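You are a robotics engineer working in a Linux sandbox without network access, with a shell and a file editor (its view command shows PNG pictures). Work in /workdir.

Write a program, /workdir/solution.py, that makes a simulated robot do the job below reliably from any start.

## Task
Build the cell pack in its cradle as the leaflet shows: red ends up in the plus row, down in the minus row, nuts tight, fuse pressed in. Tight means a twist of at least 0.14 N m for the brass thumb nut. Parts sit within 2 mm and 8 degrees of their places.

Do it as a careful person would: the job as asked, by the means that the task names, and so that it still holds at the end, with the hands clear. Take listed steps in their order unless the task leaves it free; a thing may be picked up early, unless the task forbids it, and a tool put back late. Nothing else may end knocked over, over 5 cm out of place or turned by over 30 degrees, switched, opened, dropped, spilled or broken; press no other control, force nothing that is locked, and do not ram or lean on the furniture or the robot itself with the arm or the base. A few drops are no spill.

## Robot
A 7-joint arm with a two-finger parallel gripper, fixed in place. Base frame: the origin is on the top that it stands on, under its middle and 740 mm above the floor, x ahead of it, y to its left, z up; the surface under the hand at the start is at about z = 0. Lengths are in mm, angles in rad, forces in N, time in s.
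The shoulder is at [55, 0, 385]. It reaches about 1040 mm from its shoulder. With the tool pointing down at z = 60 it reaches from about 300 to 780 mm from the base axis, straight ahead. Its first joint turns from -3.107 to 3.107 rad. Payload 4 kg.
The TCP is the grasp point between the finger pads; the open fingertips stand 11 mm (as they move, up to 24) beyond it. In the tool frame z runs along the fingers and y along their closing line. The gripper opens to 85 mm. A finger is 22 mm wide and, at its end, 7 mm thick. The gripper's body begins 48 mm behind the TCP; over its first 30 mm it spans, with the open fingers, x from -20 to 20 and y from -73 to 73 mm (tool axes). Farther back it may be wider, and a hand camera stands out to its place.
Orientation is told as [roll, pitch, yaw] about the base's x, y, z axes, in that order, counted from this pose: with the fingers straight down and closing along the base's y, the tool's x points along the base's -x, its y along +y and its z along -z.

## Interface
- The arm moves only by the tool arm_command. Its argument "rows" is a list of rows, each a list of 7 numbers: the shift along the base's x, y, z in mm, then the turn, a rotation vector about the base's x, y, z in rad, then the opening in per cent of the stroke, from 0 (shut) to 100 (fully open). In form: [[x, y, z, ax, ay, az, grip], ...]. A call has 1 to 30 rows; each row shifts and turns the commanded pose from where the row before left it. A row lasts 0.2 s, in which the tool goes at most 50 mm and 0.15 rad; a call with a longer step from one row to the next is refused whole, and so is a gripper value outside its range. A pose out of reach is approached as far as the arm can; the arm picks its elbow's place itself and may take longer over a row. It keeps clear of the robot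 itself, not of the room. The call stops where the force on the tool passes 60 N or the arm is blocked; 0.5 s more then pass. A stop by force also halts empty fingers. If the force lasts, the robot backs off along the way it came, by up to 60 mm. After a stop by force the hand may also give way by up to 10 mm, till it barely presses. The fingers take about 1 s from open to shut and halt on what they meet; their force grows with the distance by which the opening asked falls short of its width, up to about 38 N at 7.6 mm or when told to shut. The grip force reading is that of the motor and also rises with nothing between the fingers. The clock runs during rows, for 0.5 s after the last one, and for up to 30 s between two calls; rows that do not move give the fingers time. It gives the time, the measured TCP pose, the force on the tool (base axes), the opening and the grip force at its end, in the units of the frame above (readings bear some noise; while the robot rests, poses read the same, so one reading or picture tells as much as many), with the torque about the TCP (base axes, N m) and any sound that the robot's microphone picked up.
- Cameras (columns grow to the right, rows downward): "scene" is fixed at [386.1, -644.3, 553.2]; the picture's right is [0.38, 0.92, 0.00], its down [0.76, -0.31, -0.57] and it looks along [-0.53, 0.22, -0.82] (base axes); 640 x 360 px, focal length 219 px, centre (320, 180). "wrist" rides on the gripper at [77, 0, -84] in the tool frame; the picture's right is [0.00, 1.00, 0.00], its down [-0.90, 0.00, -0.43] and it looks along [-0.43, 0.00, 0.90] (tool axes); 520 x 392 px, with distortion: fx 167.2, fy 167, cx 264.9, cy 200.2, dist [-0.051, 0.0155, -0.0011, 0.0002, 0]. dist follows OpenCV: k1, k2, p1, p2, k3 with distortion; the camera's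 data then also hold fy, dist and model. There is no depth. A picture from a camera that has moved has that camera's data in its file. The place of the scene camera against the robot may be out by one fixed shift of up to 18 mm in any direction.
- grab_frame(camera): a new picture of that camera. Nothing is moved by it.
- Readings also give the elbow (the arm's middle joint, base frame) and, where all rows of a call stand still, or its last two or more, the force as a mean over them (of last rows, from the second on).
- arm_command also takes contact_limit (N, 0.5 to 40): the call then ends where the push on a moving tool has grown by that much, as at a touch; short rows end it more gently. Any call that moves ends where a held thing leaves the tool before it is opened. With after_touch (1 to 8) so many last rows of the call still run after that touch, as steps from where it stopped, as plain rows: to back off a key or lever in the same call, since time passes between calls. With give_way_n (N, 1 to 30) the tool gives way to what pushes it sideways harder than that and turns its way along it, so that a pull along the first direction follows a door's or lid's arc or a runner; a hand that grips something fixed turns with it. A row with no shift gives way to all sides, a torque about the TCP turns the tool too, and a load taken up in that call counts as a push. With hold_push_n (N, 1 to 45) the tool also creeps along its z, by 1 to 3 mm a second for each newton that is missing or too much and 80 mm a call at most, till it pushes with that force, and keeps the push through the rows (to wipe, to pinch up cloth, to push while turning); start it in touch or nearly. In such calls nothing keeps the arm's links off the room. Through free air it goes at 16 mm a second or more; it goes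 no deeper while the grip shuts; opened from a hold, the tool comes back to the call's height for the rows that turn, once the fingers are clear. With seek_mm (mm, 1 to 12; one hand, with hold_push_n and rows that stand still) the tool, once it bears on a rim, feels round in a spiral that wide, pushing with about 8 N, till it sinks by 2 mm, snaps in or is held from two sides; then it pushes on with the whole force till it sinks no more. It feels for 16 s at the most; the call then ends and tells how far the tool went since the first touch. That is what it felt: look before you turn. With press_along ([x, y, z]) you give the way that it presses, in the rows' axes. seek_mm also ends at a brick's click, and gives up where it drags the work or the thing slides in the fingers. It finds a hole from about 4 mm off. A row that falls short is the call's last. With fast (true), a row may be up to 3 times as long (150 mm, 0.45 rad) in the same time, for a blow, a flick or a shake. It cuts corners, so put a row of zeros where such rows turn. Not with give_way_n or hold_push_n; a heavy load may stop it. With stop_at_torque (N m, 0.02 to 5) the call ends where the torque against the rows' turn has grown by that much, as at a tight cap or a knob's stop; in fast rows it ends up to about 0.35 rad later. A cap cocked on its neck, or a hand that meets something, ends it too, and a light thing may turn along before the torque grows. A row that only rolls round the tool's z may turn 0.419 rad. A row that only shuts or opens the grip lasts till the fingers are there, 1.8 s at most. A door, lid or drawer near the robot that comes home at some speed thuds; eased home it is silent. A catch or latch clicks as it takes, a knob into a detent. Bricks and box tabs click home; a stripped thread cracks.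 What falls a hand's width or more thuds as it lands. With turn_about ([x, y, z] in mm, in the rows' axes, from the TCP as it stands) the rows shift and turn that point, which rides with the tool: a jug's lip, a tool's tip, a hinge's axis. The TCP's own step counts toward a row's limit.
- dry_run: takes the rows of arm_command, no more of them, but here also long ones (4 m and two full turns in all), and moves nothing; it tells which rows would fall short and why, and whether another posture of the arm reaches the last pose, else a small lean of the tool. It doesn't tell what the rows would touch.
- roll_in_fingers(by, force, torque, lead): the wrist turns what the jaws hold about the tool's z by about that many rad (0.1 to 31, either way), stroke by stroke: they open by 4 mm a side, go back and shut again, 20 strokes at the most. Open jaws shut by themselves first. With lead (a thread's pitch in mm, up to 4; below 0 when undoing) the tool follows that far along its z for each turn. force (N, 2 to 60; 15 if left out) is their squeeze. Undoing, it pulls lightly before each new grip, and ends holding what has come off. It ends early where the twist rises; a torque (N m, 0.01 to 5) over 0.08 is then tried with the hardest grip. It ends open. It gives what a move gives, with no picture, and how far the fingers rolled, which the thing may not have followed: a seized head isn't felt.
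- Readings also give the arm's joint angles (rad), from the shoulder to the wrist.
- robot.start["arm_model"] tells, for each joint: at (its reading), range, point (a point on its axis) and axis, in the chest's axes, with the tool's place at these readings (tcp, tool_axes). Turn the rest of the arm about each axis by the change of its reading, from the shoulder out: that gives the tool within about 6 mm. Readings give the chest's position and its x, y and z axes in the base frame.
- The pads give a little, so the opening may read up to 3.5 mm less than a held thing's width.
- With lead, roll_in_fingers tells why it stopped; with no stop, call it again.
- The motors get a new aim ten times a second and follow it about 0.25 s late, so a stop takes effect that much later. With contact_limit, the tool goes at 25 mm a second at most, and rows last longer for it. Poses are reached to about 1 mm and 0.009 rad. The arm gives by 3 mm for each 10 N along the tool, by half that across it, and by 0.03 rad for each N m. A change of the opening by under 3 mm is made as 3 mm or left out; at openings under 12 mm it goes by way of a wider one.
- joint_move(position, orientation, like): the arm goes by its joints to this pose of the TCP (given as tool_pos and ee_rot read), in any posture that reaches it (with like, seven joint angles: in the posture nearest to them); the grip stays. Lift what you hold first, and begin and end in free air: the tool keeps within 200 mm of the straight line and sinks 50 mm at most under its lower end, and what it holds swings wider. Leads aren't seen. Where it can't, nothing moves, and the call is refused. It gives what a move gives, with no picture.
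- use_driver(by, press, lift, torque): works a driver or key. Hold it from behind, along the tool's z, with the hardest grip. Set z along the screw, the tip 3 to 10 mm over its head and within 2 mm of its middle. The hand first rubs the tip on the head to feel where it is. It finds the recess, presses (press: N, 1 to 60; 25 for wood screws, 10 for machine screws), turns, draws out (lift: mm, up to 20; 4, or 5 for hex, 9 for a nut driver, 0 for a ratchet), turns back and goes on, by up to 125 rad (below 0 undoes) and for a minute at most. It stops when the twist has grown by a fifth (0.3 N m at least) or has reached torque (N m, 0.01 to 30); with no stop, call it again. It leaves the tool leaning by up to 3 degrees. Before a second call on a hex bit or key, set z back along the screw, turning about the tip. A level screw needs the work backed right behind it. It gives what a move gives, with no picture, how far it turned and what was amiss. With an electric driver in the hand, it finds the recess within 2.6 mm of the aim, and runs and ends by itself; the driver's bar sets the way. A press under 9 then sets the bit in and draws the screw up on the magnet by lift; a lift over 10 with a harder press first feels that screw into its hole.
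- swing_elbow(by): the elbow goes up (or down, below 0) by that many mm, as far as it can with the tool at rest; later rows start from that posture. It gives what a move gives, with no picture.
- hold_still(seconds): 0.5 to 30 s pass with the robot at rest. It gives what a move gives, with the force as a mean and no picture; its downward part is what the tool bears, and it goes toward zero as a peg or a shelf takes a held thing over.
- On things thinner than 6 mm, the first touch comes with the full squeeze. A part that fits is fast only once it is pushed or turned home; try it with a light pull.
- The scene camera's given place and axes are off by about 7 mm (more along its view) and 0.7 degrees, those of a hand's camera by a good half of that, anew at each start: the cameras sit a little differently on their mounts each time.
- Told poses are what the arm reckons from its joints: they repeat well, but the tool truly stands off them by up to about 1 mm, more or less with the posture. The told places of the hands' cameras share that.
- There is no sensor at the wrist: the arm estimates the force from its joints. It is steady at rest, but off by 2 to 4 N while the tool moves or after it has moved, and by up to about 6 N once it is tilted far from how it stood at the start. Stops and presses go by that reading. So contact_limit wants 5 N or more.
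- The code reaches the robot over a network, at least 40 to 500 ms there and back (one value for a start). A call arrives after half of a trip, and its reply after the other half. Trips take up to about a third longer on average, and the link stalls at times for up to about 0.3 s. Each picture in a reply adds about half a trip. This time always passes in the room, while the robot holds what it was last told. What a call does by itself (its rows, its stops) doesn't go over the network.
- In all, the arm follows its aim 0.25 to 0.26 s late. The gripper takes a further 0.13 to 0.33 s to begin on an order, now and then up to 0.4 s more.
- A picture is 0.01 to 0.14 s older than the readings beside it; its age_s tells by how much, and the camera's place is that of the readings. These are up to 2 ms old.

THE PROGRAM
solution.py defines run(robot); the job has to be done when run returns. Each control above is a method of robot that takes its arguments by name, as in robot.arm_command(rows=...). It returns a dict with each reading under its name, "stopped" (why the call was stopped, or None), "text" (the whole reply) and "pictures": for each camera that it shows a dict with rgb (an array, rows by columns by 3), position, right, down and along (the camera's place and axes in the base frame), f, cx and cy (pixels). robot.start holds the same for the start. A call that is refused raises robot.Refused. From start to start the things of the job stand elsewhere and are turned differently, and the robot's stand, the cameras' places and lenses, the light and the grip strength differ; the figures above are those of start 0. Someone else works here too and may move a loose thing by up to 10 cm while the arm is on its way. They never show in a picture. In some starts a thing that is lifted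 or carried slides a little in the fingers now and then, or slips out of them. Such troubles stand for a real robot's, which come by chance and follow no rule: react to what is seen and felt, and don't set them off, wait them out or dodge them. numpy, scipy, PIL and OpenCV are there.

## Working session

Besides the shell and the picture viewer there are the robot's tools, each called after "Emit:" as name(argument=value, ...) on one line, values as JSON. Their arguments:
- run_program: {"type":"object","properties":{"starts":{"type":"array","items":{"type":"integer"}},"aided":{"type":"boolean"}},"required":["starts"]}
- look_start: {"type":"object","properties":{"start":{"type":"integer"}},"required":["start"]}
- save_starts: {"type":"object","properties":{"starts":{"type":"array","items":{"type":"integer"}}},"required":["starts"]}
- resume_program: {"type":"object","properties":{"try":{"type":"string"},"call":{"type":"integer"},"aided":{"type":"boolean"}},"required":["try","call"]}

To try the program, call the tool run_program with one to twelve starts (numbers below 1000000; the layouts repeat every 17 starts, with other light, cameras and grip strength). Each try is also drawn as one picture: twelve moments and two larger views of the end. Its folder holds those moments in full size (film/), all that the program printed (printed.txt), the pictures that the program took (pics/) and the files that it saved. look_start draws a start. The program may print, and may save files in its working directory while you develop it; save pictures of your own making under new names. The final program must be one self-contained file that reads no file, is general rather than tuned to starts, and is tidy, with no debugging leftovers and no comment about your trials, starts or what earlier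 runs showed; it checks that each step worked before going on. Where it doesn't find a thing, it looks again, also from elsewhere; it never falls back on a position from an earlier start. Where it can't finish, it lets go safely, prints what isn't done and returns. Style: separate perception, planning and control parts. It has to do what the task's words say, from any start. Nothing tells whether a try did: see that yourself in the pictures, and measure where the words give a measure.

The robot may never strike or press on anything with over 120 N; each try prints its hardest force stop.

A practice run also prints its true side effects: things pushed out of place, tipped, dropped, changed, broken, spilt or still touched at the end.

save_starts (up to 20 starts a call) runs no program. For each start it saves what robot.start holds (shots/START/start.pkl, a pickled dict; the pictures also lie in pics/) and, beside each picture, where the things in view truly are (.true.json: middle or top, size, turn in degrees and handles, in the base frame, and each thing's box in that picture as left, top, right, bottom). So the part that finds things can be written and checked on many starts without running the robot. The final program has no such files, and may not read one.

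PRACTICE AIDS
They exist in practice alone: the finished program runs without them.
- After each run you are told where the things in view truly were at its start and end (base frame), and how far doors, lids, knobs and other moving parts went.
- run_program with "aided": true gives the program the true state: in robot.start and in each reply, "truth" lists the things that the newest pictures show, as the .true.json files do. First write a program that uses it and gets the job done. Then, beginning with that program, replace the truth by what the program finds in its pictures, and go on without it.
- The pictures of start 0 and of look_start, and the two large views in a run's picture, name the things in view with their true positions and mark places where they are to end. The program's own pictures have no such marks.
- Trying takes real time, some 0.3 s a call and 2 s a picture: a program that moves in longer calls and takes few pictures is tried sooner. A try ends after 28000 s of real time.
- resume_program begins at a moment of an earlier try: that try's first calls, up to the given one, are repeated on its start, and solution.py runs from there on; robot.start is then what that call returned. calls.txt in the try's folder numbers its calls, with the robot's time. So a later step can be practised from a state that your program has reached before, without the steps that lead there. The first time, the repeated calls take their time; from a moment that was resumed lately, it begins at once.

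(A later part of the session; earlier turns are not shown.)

```bash
cd /workdir; cat src/a_geometry.py src/b_models.py
```

```text
"""Build the cell pack in its cradle in the order of the leaflet.

The file has five parts: geometry, the models of the things, perception,
planning and control. The job at its end ties them together.
Lengths are in mm, angles in rad and forces in N; poses are 4 x 4 matrices.
"""
import contextlib
import itertools
import math
import re
from collections import Counter
from dataclasses import dataclass, field
from functools import cached_property, lru_cache

import cv2
import numpy as np
from scipy.spatial.transform import Rotation

# =============================================================================
# Geometry
# =============================================================================

X, Y, Z = np.eye(3)
PI = math.pi


def turn(axis, angle=1.0):
    """The pose that turns about an axis through the origin."""
    T = np.eye(4)
    T[:3, :3] = Rotation.from_rotvec(np.asarray(axis, float) * angle).as_matrix()
    return T


def shift(*xyz):
    T = np.eye(4)
    T[:3, 3] = np.ravel(xyz)
    return T


def inv(T):
    return np.linalg.inv(T)


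def carry(T, points):
    return np.asarray(points, float) @ T[:3, :3].T + T[:3, 3]


def norm(v):
    return np.linalg.norm(v, axis=-1)


def unit(v):
    return v / np.maximum(norm(v), 1e-9)[..., None]


def dot(a, b):
    return (a * b).sum(-1)


def ramp(value, low, high):
    return np.clip((value - low) / (high - low), 0, 1)


def wrap(angle):
    return (angle + PI) % (2 * PI) - PI


def heading(v):
    return math.atan2(v[1], v[0])


def rotation_between(A, B):
    """The rotation vector, in base axes, that turns pose A into pose B."""
    return Rotation.from_matrix(B[:3, :3] @ A[:3, :3].T).as_rotvec()


def angle_between(a, b):
    return math.acos(np.clip(a @ b, -1, 1))


def is_upright(pose, within=0.3):
    """Does the pose's z point up or down?"""
    return abs(pose[2, 2]) > math.cos(within)


def moved(T, offset, rotation=(0, 0, 0), about=None):
    """Pose T turned about a point and then shifted, both in base axes."""
    about = T[:3, 3] if about is None else about
    return shift(about + offset) @ turn(rotation) @ shift(-about) @ T


def swing(a, b):
    """The shortest rotation vector that takes direction a to direction b."""
    return unit(np.cross(a, b)) * angle_between(a, b)


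def frame_at(point, up, across):
    """A pose whose y points across and whose z is as near to `up` as can be."""
    frame = shift(point)
    frame[:3, 2] = unit(up - dot(up, across) * across)
    frame[:3, 1] = across
    frame[:3, 0] = np.cross(across, frame[:3, 2])
    return frame


def ring(count):
    angles = (np.arange(count) + 0.5) * 2 * PI / count
    return np.stack([np.cos(angles), np.sin(angles), 0 * angles], 1)


@dataclass
class Solid:
    """A box, or a cylinder along z, centred on its pose."""
    pose: np.ndarray
    half: np.ndarray
    round: bool = False
    colour: str = None

    def at(self, T):
        return Solid(T @ self.pose, self.half, self.round, self.colour)

    @cached_property
    def top(self):
        return self.pose[2, 3] + np.abs(self.pose[2, :3]) @ self.half

    def local(self, points):
        return (points - self.pose[:3, 3]) @ self.pose[:3, :3]

    def distance(self, points):
        """Signed distance of points from the surface."""
        p = np.abs(self.local(points))
        if self.round:
            over = np.stack([np.hypot(p[..., 0], p[..., 1]), p[..., 2]], -1) - self.half[1:]
        else:
            over = p - self.half
        return norm(np.maximum(over, 0)) + np.minimum(over.max(-1), 0)

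    def hides(self, eye, points, skin=0.4):
        """Which of the points lie behind or in the solid, seen from the eye."""
        half = np.maximum(self.half - skin, 0.05)
        start = self.local(eye)
        ray = self.local(points) - start
        ray[np.abs(ray) < 1e-9] = 1e-9
        a, b = (-half - start) / ray, (half - start) / ray
        enter, leave = np.minimum(a, b).max(1), np.maximum(a, b).min(1)
        if self.round:
            square = dot(ray[:, :2], ray[:, :2])
            middle = -(ray[:, :2] @ start[:2]) / square
            chord = middle ** 2 - (start[:2] @ start[:2] - half[0] ** 2) / square
            reach = np.sqrt(np.maximum(chord, 0))
            enter, leave = np.maximum(enter, middle - reach), np.minimum(leave, middle + reach)
        return np.maximum(enter, 0) < np.minimum(leave, 1)

    def surface(self, spacing):
        """Points on the surface, corners included, and their normals."""
        steps = [np.linspace(-h, h, max(2, math.ceil(2 * h / spacing) + 1)) for h in self.half]
        points, normals = [], []
        if self.round:
            around = ring(max(12, math.ceil(2 * PI * self.half[0] / spacing)))
            for z in steps[2]:
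                points.append(around * self.half[0] + z * Z)
                normals.append(around)
            for side, share in itertools.product((-1, 1), (0.5, 0.85)):
                points.append(around * self.half[0] * share + side * self.half[2] * Z)
                normals.append(np.tile(side * Z, (len(around), 1)))
        else:
            for axis, side in itertools.product(range(3), (-1, 1)):
                spans = [[side * self.half[axis]] if k == axis else steps[k] for k in range(3)]
                points.append(np.array(list(itertools.product(*spans))))
                normals.append(np.tile(side * np.eye(3)[axis], (len(points[-1]), 1)))
        return carry(self.pose, np.vstack(points)), np.vstack(normals) @ self.pose[:3, :3].T


def box(length, width, z0, z1, at=(0, 0), yaw=0.0, colour=None):
    return Solid(shift(*at, (z0 + z1) / 2) @ turn(Z, yaw),
                 np.array([length, width, z1 - z0]) / 2, False, colour)


def cylinder(radius, z0, z1, at=(0, 0), colour=None):
    return Solid(shift(*at, (z0 + z1) / 2), np.array([radius, radius, (z1 - z0) / 2]), True, colour)


def clearances(points, solids, enough):
    """How near the points come to each of the solids that may be nearer than a distance."""
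    low, high = points.min(0), points.max(0)
    middle, radius = (low + high) / 2, norm(high - low) / 2
    for solid in solids:
        if solid.top > low[2] - enough and solid.distance(middle) < radius + enough:
            yield solid.distance(points).min()


def clearance(points, solids, enough=8.0):
    """How near the points come to the solids, up to a distance that is enough."""
    return min([enough, *clearances(points, solids, enough)])


# =============================================================================
# Models of the things
# =============================================================================
# The bench frame lies on the table under the middle of the cradle: x runs along
# the rows of cells and y points from the plus row to the minus row and the
# leaflet. A part's frame lies in the middle of its underside as it is built in.

BOARD_TOP, CRADLE_TOP, ROD_TOP, POCKET_FLOOR = 10.0, 28.0, 96.0, 16.0
POCKETS_X, ROW_Y, RODS_X = (-34.5, -11.5, 11.5, 34.5), 15.0, (-58.0, 58.0)
FUSE_WIDTH, FUSE_THICKNESS, FUSE_HEIGHT, BLADE = 19.0, 5.2, 18.5, 6.5
NUT_PITCH = 0.8
SEARCH_X, SEARCH_Y = (-356, 520), (-380, 235)     # the test leads lie beyond the low end of x

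# How an edge shows: the outline against what lies behind, the same for the
# edges of a top face only, or a painted border.
OUTLINE, TOP_OUTLINE, PAINTED = range(3)

# Mixes of red, green and blue that are higher inside a thing than around it.
# "any" takes a step of any colour.
CONTRASTS = {
    "red": (0.6, -1.0, 0.4), "teal": (-1.0, 0.5, 0.5), "green": (-0.5, 1.0, -0.5),
    "blue": (-0.5, -0.5, 1.0), "yellow": (0.5, 0.5, -1.0), "copper": (1.0, 0.0, -1.0),
    "white": (0.33, 0.33, 0.33), "any": (0.0, 0.0, 0.0),
}


class Shape:
    """The solids of a thing, and the edges by which it is found in a picture."""

    def __init__(self, *solids):
        self.solids = list(solids)
        self.holes = []
        self.mantles = []
        self.marks = []
        self.points, self.face, self.out, self.contrast = (np.zeros((0, 3)) for _ in range(4))
        self.mode = np.zeros(0, int)
        samples = [solid.surface(4.0) for solid in solids]
        self.skin = np.vstack([points for points, _ in samples])
        self.middle = (self.skin.min(0) + self.skin.max(0)) / 2
        self.radius = norm(self.skin - self.middle).max()
        self.long_axis = np.ptp(self.skin, axis=0).argmax()

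    def add(self, points, face, out, contrast, mode):
        """Edge points between a face with normal `face` and one with normal `out`."""
        points = np.asarray(points, float)
        self.points = np.vstack([self.points, points])
        self.face = np.vstack([self.face, np.broadcast_to(face, points.shape)])
        self.out = np.vstack([self.out, np.broadcast_to(out, points.shape)])
        self.contrast = np.vstack([self.contrast, np.tile(CONTRASTS[contrast], (len(points), 1))])
        self.mode = np.append(self.mode, [mode] * len(points))

    def circle(self, centre, radius, contrast, mode, hole=False, face=Z):
        around = ring(int(np.clip(radius * 3, 12, 28)))
        self.add(around * radius + centre, face, -around if hole else around, contrast, mode)

    def line(self, start, end, face, out, contrast, mode):
        count = int(np.clip(norm(np.subtract(end, start)) / 1.5, 1, 24))
        self.add(np.linspace(start, end, count + 2)[1:-1], face, out, contrast, mode)

    def rectangle(self, centre, length, width, contrast, mode, face=Z, corner=0.8):
        half = np.array([length, width, 0]) / 2
        for (along, across), side in itertools.product(((X, Y), (Y, X)), (-1, 1)):
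            middle, span = centre + side * across * half, along * (half - corner)
            self.line(middle - span, middle + span, face, side * across, contrast, mode)

    def cross(self, centre, length, width, contrast):
        for (along, across), end, side in itertools.product(((X, Y), (Y, X)), (-1, 1), (-1, 1)):
            base = centre + side * across * width / 2
            self.line(base + end * along * (width / 2 + 0.3), base + end * along * length / 2,
                      Z, side * across, contrast, PAINTED)
            self.add([centre + end * along * length / 2 + side * across * 0.5], Z, end * along, contrast, PAINTED)

    def outline(self, solid, contrast, ends=(-1, 1), corner=0.8):
        """The silhouette of one of the solids."""
        centre, half = solid.pose[:3, 3], solid.half
        for end in ends:
            if solid.round:
                self.circle(centre + end * half * Z, half[0], contrast, OUTLINE, face=end * Z)
            else:
                self.rectangle(centre + end * half * Z, *(2 * half[:2]), contrast, OUTLINE, end * Z, corner)
        if solid.round:
            self.mantles.append((solid, contrast))
        elif half[2] > 2:
            for i, j in itertools.product((-1, 1), (-1, 1)):
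                self.line(centre + half * (i, j, -0.9), centre + half * (i, j, 0.9), i * X, j * Y, contrast, OUTLINE)

    def hole(self, centre, radius, contrast):
        self.holes.append((np.asarray(centre, float), radius))
        self.circle(centre, radius, contrast, TOP_OUTLINE, hole=True)

    @cached_property
    def fine_skin(self):
        return np.vstack([solid.surface(1.5)[0] for solid in self.solids])

    @cached_property
    def colours(self):
        """For each colour, points of the surface that have it and their normals."""
        patches = [(colour, np.array(points), np.tile(Z, (len(points), 1))) for colour, points in self.marks]
        for solid in self.solids:
            if solid.colour:
                points, normals = solid.surface(2.5 if self.radius < 40 else 4.0)
                keep = np.ones(len(points), bool)
                for centre, radius in self.holes:
                    keep &= norm(points - centre) > radius + 0.7
                patches.append((solid.colour, points[keep], normals[keep]))
        return patches

    def edges_seen_from(self, eye):
        """Points, tangents, outward directions and contrasts of the edges that show."""
        sight = unit(eye - self.points)
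        face, side = dot(sight, self.face), dot(sight, self.out)
        shows = np.choose(self.mode, [face * side < 0, (face > 0.1) & (side < 0.03), face > 0.2])
        outward = self.out + self.face * (self.mode == OUTLINE)[:, None]
        edges = [[a[shows] for a in (self.points, np.cross(self.face, self.out), outward, self.contrast)]]
        for solid, contrast in self.mantles:
            offset = (eye - solid.pose[:3, 3]) * (1, 1, 0)
            radius, height = solid.half[1:]
            if norm(offset) < 1.5 * radius:
                continue
            heights = np.linspace(-height, height, int(height / 1.5) + 3)[1:-1, None]
            for side in (-1, 1):
                out = carry(turn(Z, side * math.acos(radius / norm(offset))), unit(offset))
                points = solid.pose[:3, 3] + radius * out + heights * Z
                edges.append([points] + [np.tile(v, (len(points), 1)) for v in (Z, out, CONTRASTS[contrast])])
        return [np.vstack(column) for column in zip(*edges)]


def cell_shape():
    body, cap = cylinder(9, 0, 56, colour="teal"), cylinder(9, 56, 64, colour="red")
    shape = Shape(body, cap, cylinder(4, 64, 65))
    shape.outline(body, "teal", ends=(-1,))
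    shape.outline(cap, "red", ends=(1,))
    shape.add(ring(28) * 9 + 56 * Z, ring(28), Z, "teal", PAINTED)
    shape.circle(64.5 * Z, 4, "red", PAINTED, hole=True)
    shape.circle(0 * Z, 7.2, "teal", PAINTED, hole=True, face=-Z)
    shape.holes += [(64 * Z, 5), (0 * Z, 8.2)]
    return shape


def sleeve_shape():
    shape = Shape(cylinder(6.5, 0, 44, colour="beige"))
    shape.outline(shape.solids[0], "any")
    shape.hole(44 * Z, 2.75, "white")
    shape.circle(44 * Z, 2.75, "white", PAINTED, hole=True)
    shape.circle(0 * Z, 2.75, "white", PAINTED, hole=True, face=-Z)
    shape.marks.append(("bore", ring(4) + 44 * Z))
    return shape


def grid_shape():
    shape = Shape(box(134, 56, 0, 8, colour="white"), *[cylinder(6.5, 8, 12, (x, 0)) for x in RODS_X])
    shape.rectangle(8 * Z, 134, 56, "white", TOP_OUTLINE, corner=4)
    for x, y in itertools.product(POCKETS_X, (-ROW_Y, ROW_Y)):
        shape.hole((x, y, 8), 9.4, "white")
    for x in RODS_X:
        shape.hole((x, 0, 12), 2.75, "white")
    return shape


def bar_shape(colour):
    strip, post = box(106, 12, 0, 3, colour="copper"), cylinder(5.8, 3, 15, colour=colour)
    shape = Shape(strip, post)
    shape.outline(strip, "copper", corner=2.5)
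    shape.outline(post, colour)
    for x in (-49, 49):
        shape.hole((x, 0, 3), 2, "copper")
    shape.holes.append((15 * Z, 3.5))
    return shape


def board_shape():
    plate = box(134, 54, 0, 3, colour="green")
    shape = Shape(plate, box(23, 8.4, 3, 11), *[box(10, 8, 3, 5, (x, 0)) for x in (-30, 30)])
    shape.outline(plate, "green", corner=4)
    for side, colour in ((-1, "red"), (1, "blue")):
        shape.circle((0, side * ROW_Y, 3), 10.2, colour, PAINTED)
        shape.hole((side * 58, 0, 3), 2.9, "green")
        shape.holes.append((np.array([0, side * ROW_Y, 3]), 11))
        shape.marks.append((colour, [(x, side * 18, 3) for x in (-27, -24, 24, 27)]))
        for x in (-25.55, 25.55):
            shape.rectangle(np.array([x, side * 18, 3]), 9.3, 7.3, colour, PAINTED)
    return shape


def nut_shape():
    shape = Shape(cylinder(10, 0, 10, colour="brass"))
    shape.marks.append(("bore", ring(4) * 0.7 + 10 * Z))
    shape.circle(10 * Z, 9.6, "yellow", TOP_OUTLINE)
    shape.outline(cylinder(9.7, 0, 10), "yellow", ends=(-1,))
    shape.hole(10 * Z, 2.25, "yellow")
    shape.circle(10 * Z, 2.25, "yellow", PAINTED, hole=True)
    return shape


def fuse_shape():
    body = box(FUSE_WIDTH, FUSE_THICKNESS, BLADE, FUSE_HEIGHT, colour="yellow")
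    blades = [box(5, 0.8, 0, BLADE, (x, 0)) for x in (-4.6, 4.6)]
    shape = Shape(body, *blades)
    shape.outline(body, "yellow")
    return shape


def cradle_shape():
    shape = Shape(box(136, 58, BOARD_TOP, CRADLE_TOP), *[cylinder(2.5, CRADLE_TOP, ROD_TOP, (x, 0)) for x in RODS_X])
    for x in (-57, 57):
        shape.cross(np.array([x, -19.5, CRADLE_TOP]), 15.3, 4.5, "red")
        shape.rectangle(np.array([x, 18.5, CRADLE_TOP]), 15.3, 4.5, "blue", PAINTED)
    return shape


SHAPES = {
    "cell": cell_shape(), "sleeve": sleeve_shape(), "grid": grid_shape(),
    "plus bar": bar_shape("red"), "minus bar": bar_shape("blue"),
    "board": board_shape(), "nut": nut_shape(), "fuse": fuse_shape(),
}
CRADLE = cradle_shape()
ROUND_KINDS = ("cell", "sleeve", "nut")
UPRIGHT, ON_SIDE, UPSIDE_DOWN = np.eye(4), turn(X, PI / 2), turn(X, PI)


def laid(kind, tilt):
    """The pose of a tilted part that touches the ground with its middle over the origin."""
    shape = SHAPES[kind]
    return shift(*-carry(tilt, shape.middle)[:2], -carry(tilt, shape.skin)[:, 2].min()) @ tilt


WORK_BOARD = box(700, 300, -5, BOARD_TOP, (0, 50))
LEAFLET = box(480, 6, 0, 303).at(shift(0, 223, 0) @ turn(X, -0.505))
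FIXTURES = [
    box(3000, 3000, -50, 0), WORK_BOARD, LEAFLET, *CRADLE.solids,
    box(82, 76, 10, 24), box(154, 42, 10, 24),                                # clamps of the cradle
    *[box(78, 78, 10, 26, (x, -25)) for x in (-165, 165)],                    # cell racks
    *[cylinder(2.2, 10, 22, (x, -35)) for x in (-245, 245)],                  # pegs for the sleeves
    box(26, 14, 10, 20, (265, 60)),                                           # fuse stand
    box(60, 8, 10, 17, (-190, 75), 0.087), box(60, 8, 10, 17, (-190, 130), -0.07),
    *[box(6, 40, 10, 17, (x, 0)).at(shift(*at, 0) @ turn(Z, yaw))             # rails under grid and board
      for at, yaw in (((-5, 120), 0.052), ((175, 130), -0.087)) for x in (-50, 50)],
    box(160, 220, 0, 55, (460, 175)),                                         # cloth
    box(100, 3000, 0, 1500, (610, 0)),                                        # wall
]
ROBOT_FOOT = box(240, 352, 63, 109, (16.5, 42.5))    # with the berth that the arm keeps from it
ROBOT_BASE = [ROBOT_FOOT, cylinder(50, 100, 400, (60, 0)), cylinder(30, 100, 1000, (-50, 160))]

CAMERA_IN_TOOL = shift(77, 0, -84) @ turn(Y, -0.4445)


def fingertip(gap):
    """How far the fingertips stand beyond the TCP; they swing on links."""
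    return math.sqrt(57.5 ** 2 - (gap / 2 - 5.7) ** 2) - 33.0


def link(a, b, width, thickness):
    """A bar of the finger mechanism between two points (y, z) of the tool frame."""
    a, b = np.array([0, *a]), np.array([0, *b])
    pose = shift((a + b) / 2) @ turn(X, math.atan2(a[1] - b[1], b[2] - a[2]))
    return Solid(pose, np.array([width, thickness, norm(b - a) + thickness / 2]) / 2)


@lru_cache(maxsize=None)
def hand_solids(gap):
    """The hand in the tool frame at an opening in whole mm: the two pads come first."""
    face, tip = gap / 2, fingertip(gap)
    pad = box(22, 7, tip - 38, tip, (0, face + 3.5))
    knuckle, crank = (face + 25.5, tip - 51), (55 + 7 * gap / 85, -63 - 24 * gap / 85)
    links = [link((face + 7, tip - 40), knuckle, 27, 13), link(knuckle, crank, 16, 12),
             link((face + 7.5, tip - 45), (13, -77), 39, 12)]
    other = turn(Z, PI)
    return [pad, pad.at(other), *links, *[solid.at(other) for solid in links],
            box(76, 86, -140, -63), cylinder(47, -330, -140), box(50, 30, -150, -105, (55, 0)),
            box(48, 48, -32, -0.5).at(CAMERA_IN_TOOL)]


@dataclass(eq=False)
class Part:
    kind: str
    pose: np.ndarray
    score: float = 0.0

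    @property
    def shape(self):
        return SHAPES[self.kind]

    @property
    def middle(self):
        return carry(self.pose, self.shape.middle)

    @property
    def skin(self):
        return carry(self.pose, self.shape.skin)

    def solids(self):
        return [solid.at(self.pose) for solid in self.shape.solids]


@dataclass
class Bench:
    """What is known of the work place."""
    pose: np.ndarray
    loose: list = field(default_factory=list)
    built: dict = field(default_factory=dict)

    def fixtures(self):
        return [solid.at(self.pose) for solid in FIXTURES] + ROBOT_BASE

    def parts(self):
        return [*self.loose, *self.built.values()]

    def open_places(self, places):
        return [place for place in places if place.name not in self.built]

    def solids(self, without=None):
        return self.fixtures() + [solid for part in self.parts() if part is not without for solid in part.solids()]

    def floor(self, points):
        """The height of the work board or the table under points."""
        return BOARD_TOP * (WORK_BOARD.distance(carry(inv(self.pose), points) * (1, 1, 0)) < 0)

    def roof(self, points):
        """The height of whatever is broad enough to lie on at the points: racks, cradle and pack too."""
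        heights = self.floor(points)
        for solid in self.solids():
            if is_upright(solid.pose) and BOARD_TOP < solid.top < ROD_TOP and solid.half[0] > 8:
                over = solid.distance(points * (1, 1, 0) + solid.pose[2, 3] * Z) < 5
                heights = np.maximum(heights, solid.top * over)
        return heights


@dataclass(eq=False)
class Place:
    """Where a part is to go."""
    name: str
    kind: str
    pose: np.ndarray        # in the bench frame
    entry: float = 0.0      # how far above its seat the part meets what it goes into
    spins: int = 2          # in how many ways the fingers may stand round a round part there
    lean: float = 1.7       # how far the hand may lean there

    def targets(self, bench):
        """The poses that are all the same for the part."""
        middle = SHAPES[self.kind].middle
        alike = {"sleeve": [UPSIDE_DOWN], "nut": [UPSIDE_DOWN], "cell": [], "board": []}.get(self.kind, [turn(Z, PI)])
        return [bench.pose @ self.pose @ shift(middle) @ T @ shift(-middle) for T in (UPRIGHT, *alike)]

    def holds(self, part, bench, above=2.0):
        """Does a part sit here, or no more than so far above its seat?"""
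        axes = [2] if self.kind in ROUND_KINDS else [0, 2]
        for target in self.targets(bench) if part.kind == self.kind else []:
            off = part.middle - carry(target, part.shape.middle)
            if norm(off[:2]) < 2.5 and -3 < off[2] < above and dot(part.pose.T, target.T)[axes].min() > math.cos(0.14):
                return True
        return False

    def threads(self, part, bench):
        """Is the part a nut on this place's rod?"""
        return self.kind == "nut" and self.name is not None and self.holds(part, bench, self.entry - 2)


# The steps of the leaflet.
STEPS = [
    [Place(f"plus cell {n}", "cell", shift(x, -ROW_Y, POCKET_FLOOR), 12) for n, x in enumerate(POCKETS_X, 1)],
    [Place(f"minus cell {n}", "cell", shift(x, ROW_Y, POCKET_FLOOR + 65) @ UPSIDE_DOWN, 12)
     for n, x in enumerate(POCKETS_X, 1)],
    [Place(f"sleeve {n}", "sleeve", shift(x, 0, CRADLE_TOP), 68, lean=0.5) for n, x in enumerate(RODS_X, 1)],
    [Place("grid", "grid", shift(0, 0, 72), 24)],
    [Place("plus bar", "plus bar", shift(0, -ROW_Y, 81), 4, lean=0.5)],
    [Place("minus bar", "minus bar", shift(0, ROW_Y, 81), 4, lean=0.5)],
    [Place("board", "board", shift(0, 0, 84), 12)],
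    [Place(f"nut {n}", "nut", shift(x, 0, 87), 9, spins=8, lean=0.05) for n, x in enumerate(RODS_X, 1)],
    [Place("fuse", "fuse", shift(0, 0, 95 - BLADE), BLADE + 1.5)],
]
PLACES = [place for step in STEPS for place in step]
```

```bash
cd /workdir; cat src/e_planning.py
```

```text
# =============================================================================
# Planning
# =============================================================================

SHOULDER, UPPER_ARM, FOREARM, WRIST = np.array([60.0, 0.0, 385.0]), 420.8, 314.4, 309.5
DOWN = turn(Y, PI)      # the tool at roll, pitch and yaw 0
CRUISE = 116.0          # only the leaflet stands higher than this on the bench
RELEASE = 5.0           # how far the fingers open to let go


# ---- the arm's reach and its ways -------------------------------------------

def tool_pose(angles):
    """The tool's pose for the joint angles of an arm whose elbow stands upright."""
    base, shoulder, elbow, roll, bend, twist = angles
    return (shift(SHOULDER) @ turn(Z, base) @ turn(Y, shoulder) @ shift(UPPER_ARM * Z) @ turn(Y, elbow)
            @ shift(FOREARM * Z) @ turn(Z, -roll) @ turn(Y, bend) @ turn(Z, PI - twist) @ shift(WRIST * Z))


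def wrist_offset(tool):
    return tool[:3, 3] - WRIST * tool[:3, 2] - SHOULDER


def postures(tool):
    """The two sets of joint angles for a pose: the wrist may bend either way."""
    wrist = wrist_offset(tool)
    span = np.clip(norm(wrist), UPPER_ARM - FOREARM + 1, UPPER_ARM + FOREARM - 1)
    elbow = math.acos((span ** 2 - UPPER_ARM ** 2 - FOREARM ** 2) / (2 * UPPER_ARM * FOREARM))
    shoulder = angle_between(Z, unit(wrist)) - math.asin(FOREARM * math.sin(elbow) / span)
    hand = (turn(Z, heading(wrist)) @ turn(Y, shoulder + elbow))[:3, :3].T @ tool[:3, :3]
    roll, bend, twist = -heading(hand[:, 2]), angle_between(Z, hand[:, 2]), heading(hand[2])
    return [np.array([heading(wrist), shoulder, elbow, wrap(roll + flip), bend * math.cos(flip), wrap(twist + flip)])
            for flip in (0, PI)]


def easiest_posture(tool):
    return min(postures(tool), key=lambda angles: 1.3 * angles[3] ** 2 + angles[5] ** 2)


def strain(tool):
    """0 for a pose that the arm reaches with ease, more near its limits, infinite beyond them."""
    span = norm(wrist_offset(tool))
    if not 262 < span < 724:
        return math.inf
    base, _, _, roll, bend, twist = np.abs(easiest_posture(tool))
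    if base > 2.4 or roll > 2.4 or bend > 1.98 or twist > 2.9:
        return math.inf
    limits = ramp(span, 690, 724) + ramp(span, 300, 262) + ramp(twist, 2.2, 2.9)
    return 2 * limits + ramp(roll, 0.5, 2.4) + 0.1 * twist


@lru_cache(maxsize=None)
def hand_skin(gap):
    return np.vstack([solid.surface(4.0 if solid.half.max() < 30 else 12.0)[0] for solid in hand_solids(gap)])


def raised(tool, skin, level=CRUISE):
    """The tool pose lifted, if need be, till none of the tool's points is below a level."""
    return shift(max(0.0, level - carry(tool, skin)[:, 2].min()) * Z) @ tool


def within_reach(tool, near=0.0, far=724.0):
    """The tool pose shifted, if need be, till the wrist is neither too near the shoulder nor too far from it."""
    wrist = wrist_offset(tool)
    least, most = (math.sqrt(max(span ** 2 - wrist[2] ** 2, min(span, 250) ** 2)) for span in (near, far))
    return shift(wrist * (1, 1, 0) * (np.clip(norm(wrist[:2]), least, most) / norm(wrist[:2]) - 1)) @ tool


def elbow_drop(tool, elbow):
    """How far the elbow is under the highest place that it can have for a pose."""
    return SHOULDER[2] + UPPER_ARM * math.cos(postures(tool)[0][1]) - elbow[2]


def line(start, goal):
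    """The straight path between two poses, as a function of 0 to 1."""
    offset, rotation = (goal - start)[:3, 3], rotation_between(start, goal)
    return lambda u: moved(start, u * offset, u * rotation)


def arc(start, joints, goal, skin, level):
    """A path above a level that keeps the joints within their ranges; `joints` are those at its start."""
    first = min(postures(start), key=lambda angles: abs(angles[3] - joints[4]) + abs(wrap(angles[5] - joints[6])))
    first[5] = joints[6] + wrap(first[5] - joints[6])
    last = easiest_posture(goal)
    stops = [first, last]
    if first[4] * last[4] < 0:      # the wrist passes its stretched pose, which it can only do unrolled
        stops[1:1] = [stop * (1, 1, 1, 0, 1, 1) for stop in stops]
    knots = np.cumsum([0, *(norm(np.diff(stops, axis=0)) + 1e-6)])
    slips = [pose[:3, 3] - tool_pose(angles)[:3, 3] for pose, angles in ((start, first), (goal, last))]

    def path(u):
        pose = tool_pose([np.interp(u * knots[-1], knots, column) for column in np.transpose(stops)])
        pose[:3, 3] += (1 - u) * slips[0] + u * slips[1]
        pose[2, 3] = (1 - u) * start[2, 3] + u * goal[2, 3]
        return within_reach(raised(pose, skin, level))
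    return path


def stride(a, b, mm, rad=0.13):
    """How many rows of a given length the way between two poses takes."""
    return max(norm((b - a)[:3, 3]) / mm, norm(rotation_between(a, b)) / rad)


def steps(path, mm=42.0):
    """Poses along a path, one for each row of a call; the first and last steps are short."""
    knots = np.linspace(0, 1, 31)
    along = np.cumsum([0, *(stride(a, b, mm) + 1e-9 for a, b in itertools.pairwise(map(path, knots)))])
    if along[-1] < 1e-3:
        return []
    shares = np.cumsum([0.5, *[1.0] * math.floor(along[-1]), 0.5] if along[-1] > 0.5 else [1.0])
    return [path(u) for u in np.interp(shares / shares[-1] * along[-1], along, knots)]


def through(corners, mm):
    """Poses along straight lines from corner to corner."""
    return [pose for a, b in itertools.pairwise(corners) for pose in steps(line(a, b), mm)]


def way_out(tool, gap):
    """The corners of a way up and aside, if a part of the hand is under the robot's foot; else none."""
    points, half = ROBOT_FOOT.local(carry(tool, hand_skin(round(gap)))), ROBOT_FOOT.half
    under = points[(np.abs(points[:, :2]) < half[:2]).all(1) & (points[:, 2] < 0)]
    if not len(under):
        return []
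    exits = [side * (half @ side * side.sum() + 2 - (under @ side).min()) for side in (X, -X, Y, -Y)]
    knee = shift(max(-half[2] - 1 - under[:, 2].max(), 0) * Z) @ tool
    return [knee, shift(min(exits, key=norm)) @ knee]


def route(start, joints, goal, skin, solids):
    """Poses that lead up, across and down to a goal, as low as the tall solids allow."""
    tall, ways = [solid for solid in solids if solid.top > CRUISE], []
    out, home = raised(start, skin), raised(goal, skin)
    for level in (CRUISE, 200, 300):
        first, last = (within_reach(raised(pose, skin, level)) for pose in (start, goal))
        across = steps(arc(first, joints, last, skin, level))
        room = min((clearance(carry(pose, skin[::4]), tall, 15) for pose in across), default=15)
        ways.append((room, through([start, out, first], 25.0) + across + through([last, home, goal], 25.0)))
        if room >= 15:
            break
    return max(ways, key=lambda way: way[0])[1]


def aloft(tool, skin):
    """A pose over a given one, so high that the hand can swing about there."""
    return within_reach(raised(tool, skin, 335), 330, 690)


def joints_towards(start, goal):
    """The seven joint angles at a start from which a straight way leads to the easiest posture at a goal."""
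    angles = easiest_posture(goal)
    for pose in steps(line(goal, start), 15.0):
        angles = min(postures(pose), key=lambda other, last=angles: norm(other - last))
    return np.insert(angles, 2, 0.0)


def looking_down(point, yaw):
    return shift(point) @ turn(Z, yaw) @ DOWN


def viewpoint(tool, skin, solids):
    """The upright pose nearest to a given one that is reached with ease and keeps clear of the solids."""
    for level in (CRUISE, 200, 260, 320):
        tool = within_reach(raised(tool, skin, level), 290, 690)
        twist = easiest_posture(tool)[5]
        tool = moved(tool, 0 * Z, (np.clip(twist, -2.8, 2.8) - twist) * Z)
        if clearance(carry(tool, skin), solids, 12) >= 12:
            break
    return tool


# ---- grips ------------------------------------------------------------------

SLIGHT_TILTS = tuple(np.radians([0, -8, 8, -16, 16, -25, 25]))
WIDE_TILTS = (*SLIGHT_TILTS, -0.7, 0.7, -0.9, 0.9)
ALL_TILTS = tuple(np.radians(range(-50, 51, 10)))


@dataclass
class Hold:
    """A place where a part can be held, and the ways to try there."""
    frame: np.ndarray       # on top of the part; the fingers close along its y
    width: float
    depths: tuple           # how far the pads reach down, the best first
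    offsets: tuple = (0,)   # of the pads along the frame's x, the best first
    tilts: tuple = SLIGHT_TILTS
    slack: float = 4.0      # how far below the width the opening may read
    penalty: float = 0.0


@dataclass
class Grip:
    hold: Hold
    tool: np.ndarray
    opening: float
    cost: float
    room_cost: float = None

    @cached_property
    def way(self):
        """The corners of the hand's way from the grip up to where it hovers."""
        corners = way_out(self.tool, self.opening) or [shift(25 * self.hold.frame[:3, 2]) @ self.tool]
        return [self.tool, *corners, raised(corners[-1], hand_skin(round(self.opening)))]


def lean_cost(tilt):
    return 2 * abs(tilt) + tilt ** 2


@lru_cache(maxsize=None)
def tool_at_origin(width, depth, tilt):
    """The tool closing along y and reaching so far below the origin, with the ends of its pads centred there."""
    tool = turn(Y, tilt) @ DOWN
    pad = carry(tool, [(x, 0, fingertip(width) - z) for x in np.linspace(-11, 11, 12) for z in range(0, 38, 2)])
    lowest = pad[:, 2].min()
    return shift(-pad[pad[:, 2] <= lowest + min(depth, 12), 0].mean(), 0, -lowest - depth) @ tool


def hold_across(part, point, across, **ways):
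    """A hold from above on the slice of a part round a point, with the fingers closing along a direction."""
    frame = frame_at(point, Z, across)
    skin = carry(inv(frame), part.skin)
    skin = skin[np.abs(skin[:, 0]) < 11]
    (_, left, low), (_, right, high) = skin.min(0), skin.max(0)
    depths = tuple(round(min(share * (high - low - 0.7), 30), 1) for share in (1.0, 0.65, 0.35))
    return Hold(frame @ shift(0, (left + right) / 2, high), round(right - left, 1), depths, **ways)


def round_holds(part):
    _, y, z, _ = part.pose[:3].T
    width, half = 2 * part.shape.solids[0].half[0], part.shape.middle[2]
    if is_upright(part.pose, 0.7):
        top = frame_at(part.middle + half * z * np.sign(z[2]), z * np.sign(z[2]), y)
        depths = {"cell": (20, 14, 32), "sleeve": (16, 12, 30), "nut": (6.5,)}[part.kind]
        offsets = (0,) if part.kind == "nut" else (0, -5, 5)
        return [Hold(top @ turn(Z, n * PI / 12), width, depths, offsets, WIDE_TILTS) for n in range(12)]
    top = frame_at(part.middle, Z, unit(np.cross(Z, z))) @ shift(width / 2 * Z)
    return [Hold(top, width, (width - 1.5, width - 3), (0, 11 - half, half - 11), ALL_TILTS)]


def fuse_holds(part):
    x, y, z, _ = part.pose[:3].T
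    if abs(y[2]) < 0.7:
        return [hold_across(part, part.middle, axis, tilts=ALL_TILTS) for axis in (x, y, z) if abs(axis[2]) < 0.7]
    up = y * np.sign(y[2])
    top, depths = carry(part.pose, (FUSE_HEIGHT - 3) * Z) + up * FUSE_THICKNESS / 2, (FUSE_THICKNESS - 0.4,)
    ways = ((x, FUSE_WIDTH, 0, (0, -3, 3)), (x, FUSE_WIDTH, 7, (0,)), (z, FUSE_HEIGHT, 6, (0, -6, 6)))
    return [Hold(frame_at(top - below * z, up, across), width, depths, offsets, ALL_TILTS)
            for across, width, below, offsets in ways]


def bar_holds(part):
    x, y, z, _ = part.pose[:3].T
    if z[2] > 0.75:
        top = frame_at(carry(part.pose, 15 * Z), z, y)
        by_post = [Hold(top @ turn(Z, n * PI / 6), 11.6, (11, 7), (0, -5, 5), WIDE_TILTS, penalty=2) for n in range(1, 6)]
        return [Hold(top, 12, (14.2, 11, 7), (0, -5, 5)), *by_post]
    by_post = Hold(frame_at(carry(part.pose, 16 * Z), Z, x) @ shift(5.8 * Z), 11.6, (10.5,), (0, -1.5, 1.5))
    return [by_post] + [hold_across(part, part.middle, axis) for axis in (y, z) if abs(axis[2]) < 0.75]


def plate_holds(part):
    x, y, z, _ = part.pose[:3].T
    height, width, depths = (8, 56, (11, 7, 5)) if part.kind == "grid" else (3, 54, (5.2, 2.2))
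    if z[2] < 0.7:
        return []
    by_edges = Hold(frame_at(carry(part.pose, height * Z), z, y), width, depths, (0, -20, 20, -40, 40))
    by_holder = [Hold(frame_at(carry(part.pose, 11 * Z), z, across), span, (5.3,), (0, -5, 5), penalty=3)
                 for across, span in ((x, 22.5), (y, 8.0)) if part.kind == "board"]
    return [by_edges, *by_holder]


def holds(part):
    """Where a part can be held as it lies, so that it stays as it is in the fingers."""
    by_kind = {"fuse": fuse_holds, "grid": plate_holds, "board": plate_holds, "plus bar": bar_holds, "minus bar": bar_holds}
    return by_kind.get(part.kind, round_holds)(part)


def rough_holds(part):
    """Level holds from any side, across a part's middle or nearer to its ends; it may turn as the fingers shut."""
    axis, options = part.pose[:3, part.shape.long_axis], []
    length = np.ptp(part.shape.skin, axis=0).max()
    for n, share in itertools.product(range(8), (0, -0.22, 0.22, -0.42, 0.42) if length > 40 else (0,)):
        across = carry(turn(Z, heading(axis) + n * PI / 8), Y)
        options.append(hold_across(part, part.middle + share * length * axis, across, offsets=(0, -6, 6),
                                   slack=math.inf, penalty=3 * abs(share)))
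    return [hold for hold in options if hold.width < 70]


def grips(options):
    """All the grips that are worth trying at some holds, the plainest first."""
    found, narrowest = [], min((hold.width for hold in options), default=0)
    for hold in options:
        for frame in (hold.frame, hold.frame @ turn(Z, PI)):
            ways = itertools.product(enumerate(hold.depths), enumerate(hold.offsets), hold.tilts)
            for (shallowness, depth), (rank, offset), tilt in ways:
                tool = frame @ shift(offset * X) @ tool_at_origin(hold.width, depth, tilt)
                cost = hold.penalty + shallowness + 0.8 * ((rank + 1) // 2) + lean_cost(tilt)
                cost += (hold.width - narrowest) / 20
                found += [Grip(hold, tool, hold.width + margin, cost + extra) for margin, extra in ((14, 0), (7, 0.6))]
    return sorted(found, key=lambda grip: grip.cost)


def purchase(part, grip):
    """How long a stretch of the part both pads bear on."""
    points = carry(inv(grip.tool) @ part.pose, part.shape.fine_skin)
    tip = fingertip(grip.hold.width)
    points = points[(np.abs(points[:, 0]) < 10.5) & (np.abs(points[:, 2] - tip + 19) < 18.5)]
    give = 0.6 if grip.hold.slack < math.inf else 2.5
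    sides = [points[side * points[:, 1] > grip.hold.width / 2 - give] for side in (-1, 1)]
    return min(norm(np.ptp(side, axis=0)) if len(side) else 0.0 for side in sides)


def crowding(poses, gap, solids):
    """A cost for how near the hand comes to things at a pose and on its way there; infinite if it would touch."""
    skin, cost = hand_skin(round(gap)), 0.0
    swept = np.vstack([carry(poses[0], skin)] + [carry(pose, skin[n % 2::2]) for n, pose in enumerate(poses[1:])])
    fingers = norm(swept - poses[0][:3, 3]) < 90
    for room in itertools.chain(clearances(swept[fingers], solids, 8), clearances(swept[~fingers], solids, 12)):
        if room < 0.3:
            return math.inf
        cost += max(2 / (room + 0.5) - 0.2, 0)
    return cost


# ---- transfers --------------------------------------------------------------

# How a part may be put down between two grips, and how it then comes to lie.
STOPOVERS = {
    "cell": [(UPRIGHT, UPRIGHT), (UPSIDE_DOWN, UPSIDE_DOWN), (ON_SIDE, ON_SIDE)],
    "sleeve": [(UPRIGHT, UPRIGHT), (ON_SIDE, ON_SIDE)],
    "grid": [(UPRIGHT, UPRIGHT)],
    "bar": [(turn(X, 0.4), UPRIGHT), (turn(X, 0.9), UPRIGHT), (turn(X, 2.35), ON_SIDE)],
    "board": [(UPRIGHT, UPRIGHT)],
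    "nut": [(UPRIGHT, UPRIGHT), (turn(X, 0.5), UPRIGHT)],
    "fuse": [(tilt, ON_SIDE) for tilt in (ON_SIDE, turn(X, 0.8), turn(X, 2.35), turn(Y, 0.7) @ ON_SIDE)],
}


@dataclass
class Transfer:
    part: Part
    grip: Grip
    place: Place
    target: np.ndarray          # the part's pose as it is let go
    cost: float
    outcome: np.ndarray = None  # the pose to which it should fall from there

    @property
    def release(self):
        return self.target @ inv(self.part.pose) @ self.grip.tool


def cheapest(transfers):
    return min(filter(None, transfers), key=lambda transfer: transfer.cost, default=None)


class Planner:
    """Chooses how to hold a part and where to take it."""
    FAIR_COST = 9.0     # above this a stopover may be the safer way

    def __init__(self, bench):
        self.bench = bench
        self.failed = []    # tool poses of grips that led to trouble

    def transfer(self, part, places, solids=None, options=None):
        """The best way to bring a part to one of the places, or None."""
        solids, best, bound = solids or self.bench.solids(without=part), None, math.inf
        for grip in grips(holds(part)) if options is None else options:
            if grip.cost >= bound:
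                break
            if grip.room_cost is None:
                grip.room_cost = self.room_cost(part, grip, solids)
            if grip.cost + grip.room_cost >= bound:
                continue
            for option in sorted(self.endings(part, grip, places), key=lambda option: option.cost):
                if option.cost < bound:
                    leaving = [shift(height * Z) @ option.release for height in (0, 20, 50)]
                    option.cost += crowding(leaving, grip.hold.width + RELEASE - 1, solids)
                if option.cost < bound:
                    best, bound = option, option.cost
        return best

    def room_cost(self, part, grip, solids):
        """What it costs to reach a grip among the other things."""
        cost = strain(grip.tool) + 5 * sum(np.allclose(grip.tool, tool, atol=[0.2, 0.2, 0.2, 8]) for tool in self.failed)
        if cost == math.inf or (grip.way[1] - grip.tool)[2, 3] < 12:
            return math.inf
        cost += crowding([*grip.way[:-1], shift(25 * Z) @ grip.way[-2]], grip.opening, solids)
        if cost == math.inf or clearance(carry(grip.tool, hand_skin(round(grip.hold.width) + 2)), part.solids()) < 0.2:
            return math.inf
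        stretch = purchase(part, grip)
        return cost + strain(grip.way[-1]) / 2 + 0.45 * max(7 - stretch, 0) ** 2 if stretch > 2 else math.inf

    def endings(self, part, grip, places):
        """The transfers to the places with one grip; a round part may end turned about its axis."""
        for place in places:
            for target in place.targets(self.bench):
                axis, spins = target[:3, 2], [0.0]
                if part.kind in ROUND_KINDS:
                    closing = (target @ inv(part.pose) @ grip.tool)[:3, 1]
                    across = self.bench.pose[:3, 1] if is_upright(target) else np.cross(Z, axis)
                    first = math.atan2(np.cross(closing, across) @ axis, closing @ across)
                    spins = first + np.arange(place.spins) * 2 * PI / place.spins
                for spin in spins:
                    option = Transfer(part, grip, place, target @ turn(Z, spin), grip.cost + grip.room_cost)
                    lean = angle_between(option.release[:3, 2], -Z)
                    if lean < place.lean:
                        option.cost += lean_cost(lean) + strain(option.release)
                        yield option

    def free_spots(self, part):
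        """Points of the work board with room for a part and the hand, the handiest first."""
        points = plane_grid(self.bench.pose, (-300, 301), (-70, 171), BOARD_TOP, 10.0)
        things = [solid for solid in self.bench.solids(without=part) if solid.top > BOARD_TOP + 1]
        room = np.min([solid.distance(points + height * Z) for solid in things for height in (4, 70)], 0) - part.shape.radius
        score = 100 + np.minimum(room, 50) - 0.1 * np.abs(norm((points - SHOULDER)[..., :2]) - 430)
        return [points[spot] for spot in best_peaks(score * (room > 3), 4, 7) if room[spot] > 3]

    def stopover(self, part, places):
        """A transfer to a free spot, from where the part can be taken anew and brought to one of the places."""
        solids, ways, options = self.bench.solids(without=part), grips(holds(part)), []
        for spot, (tilt, rest) in itertools.product(self.free_spots(part), STOPOVERS[part.kind.split()[-1]]):
            standing = part.kind in ROUND_KINDS and is_upright(tilt)
            for yaw in np.arange(1 if standing else 8) * PI / 4:
                frame = shift(spot) @ turn(Z, yaw)
                pose = frame @ shift(4 * (tilt is not rest) * Z) @ laid(part.kind, tilt)
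                place = Place(None, part.kind, inv(self.bench.pose) @ pose, spins=12 if standing else 2)
                first = self.transfer(part, [place], solids, ways)
                if first:
                    first.outcome = frame @ laid(part.kind, rest)
                    second = self.transfer(Part(part.kind, first.outcome), places, solids)
                    first.cost += 2 + (second.cost if second else 100)
                    options.append(first)
            if any(option.cost < 100 for option in options):
                break
        return cheapest(options)

    def clear_away(self, part):
        """A transfer that takes a part anyhow to a free spot, where it can settle."""
        resting = laid(part.kind, shift(-part.pose[:3, 3]) @ part.pose)
        places = [Place(None, part.kind, inv(self.bench.pose) @ shift(spot) @ turn(Z, n * PI / 2) @ resting)
                  for spot in self.free_spots(part) for n in range(4)]
        return self.transfer(part, places, options=grips(rough_holds(part)))

    def next_transfer(self, parts, places):
        """Straight to a place if that goes well, else by a stopover, else what makes room for one."""
        direct = cheapest(self.transfer(part, places) for part in parts)
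        if direct and direct.cost < self.FAIR_COST:
            return direct
        transfer = (cheapest([direct, *(self.stopover(part, places) for part in parts)])
                    or cheapest(map(self.clear_away, parts)))
        if transfer:
            return transfer
        gaps = {other: clearance(part.skin, other.solids(), 40) for part in parts[:1] for other in self.bench.loose}
        blockers = sorted((other for other, gap in gaps.items() if gap < 40 and other not in parts), key=gaps.get)
        return next(filter(None, map(self.clear_away, blockers)), None)


def parts_for(places, bench):
    """Groups of the loose parts that may go to some places, in the order in which to use them."""
    parts = [part for part in bench.loose if part.kind == places[0].kind]
    if places[0].kind != "cell":
        return [parts]
    ready = [part for part in parts if part.pose[2, 2] * places[0].pose[2, 2] > 0.75]
    lying = [part for part in parts if abs(part.pose[2, 2]) <= 0.75]
    return [ready, lying] if len(ready) >= len(places) else [lying, ready or parts]
```

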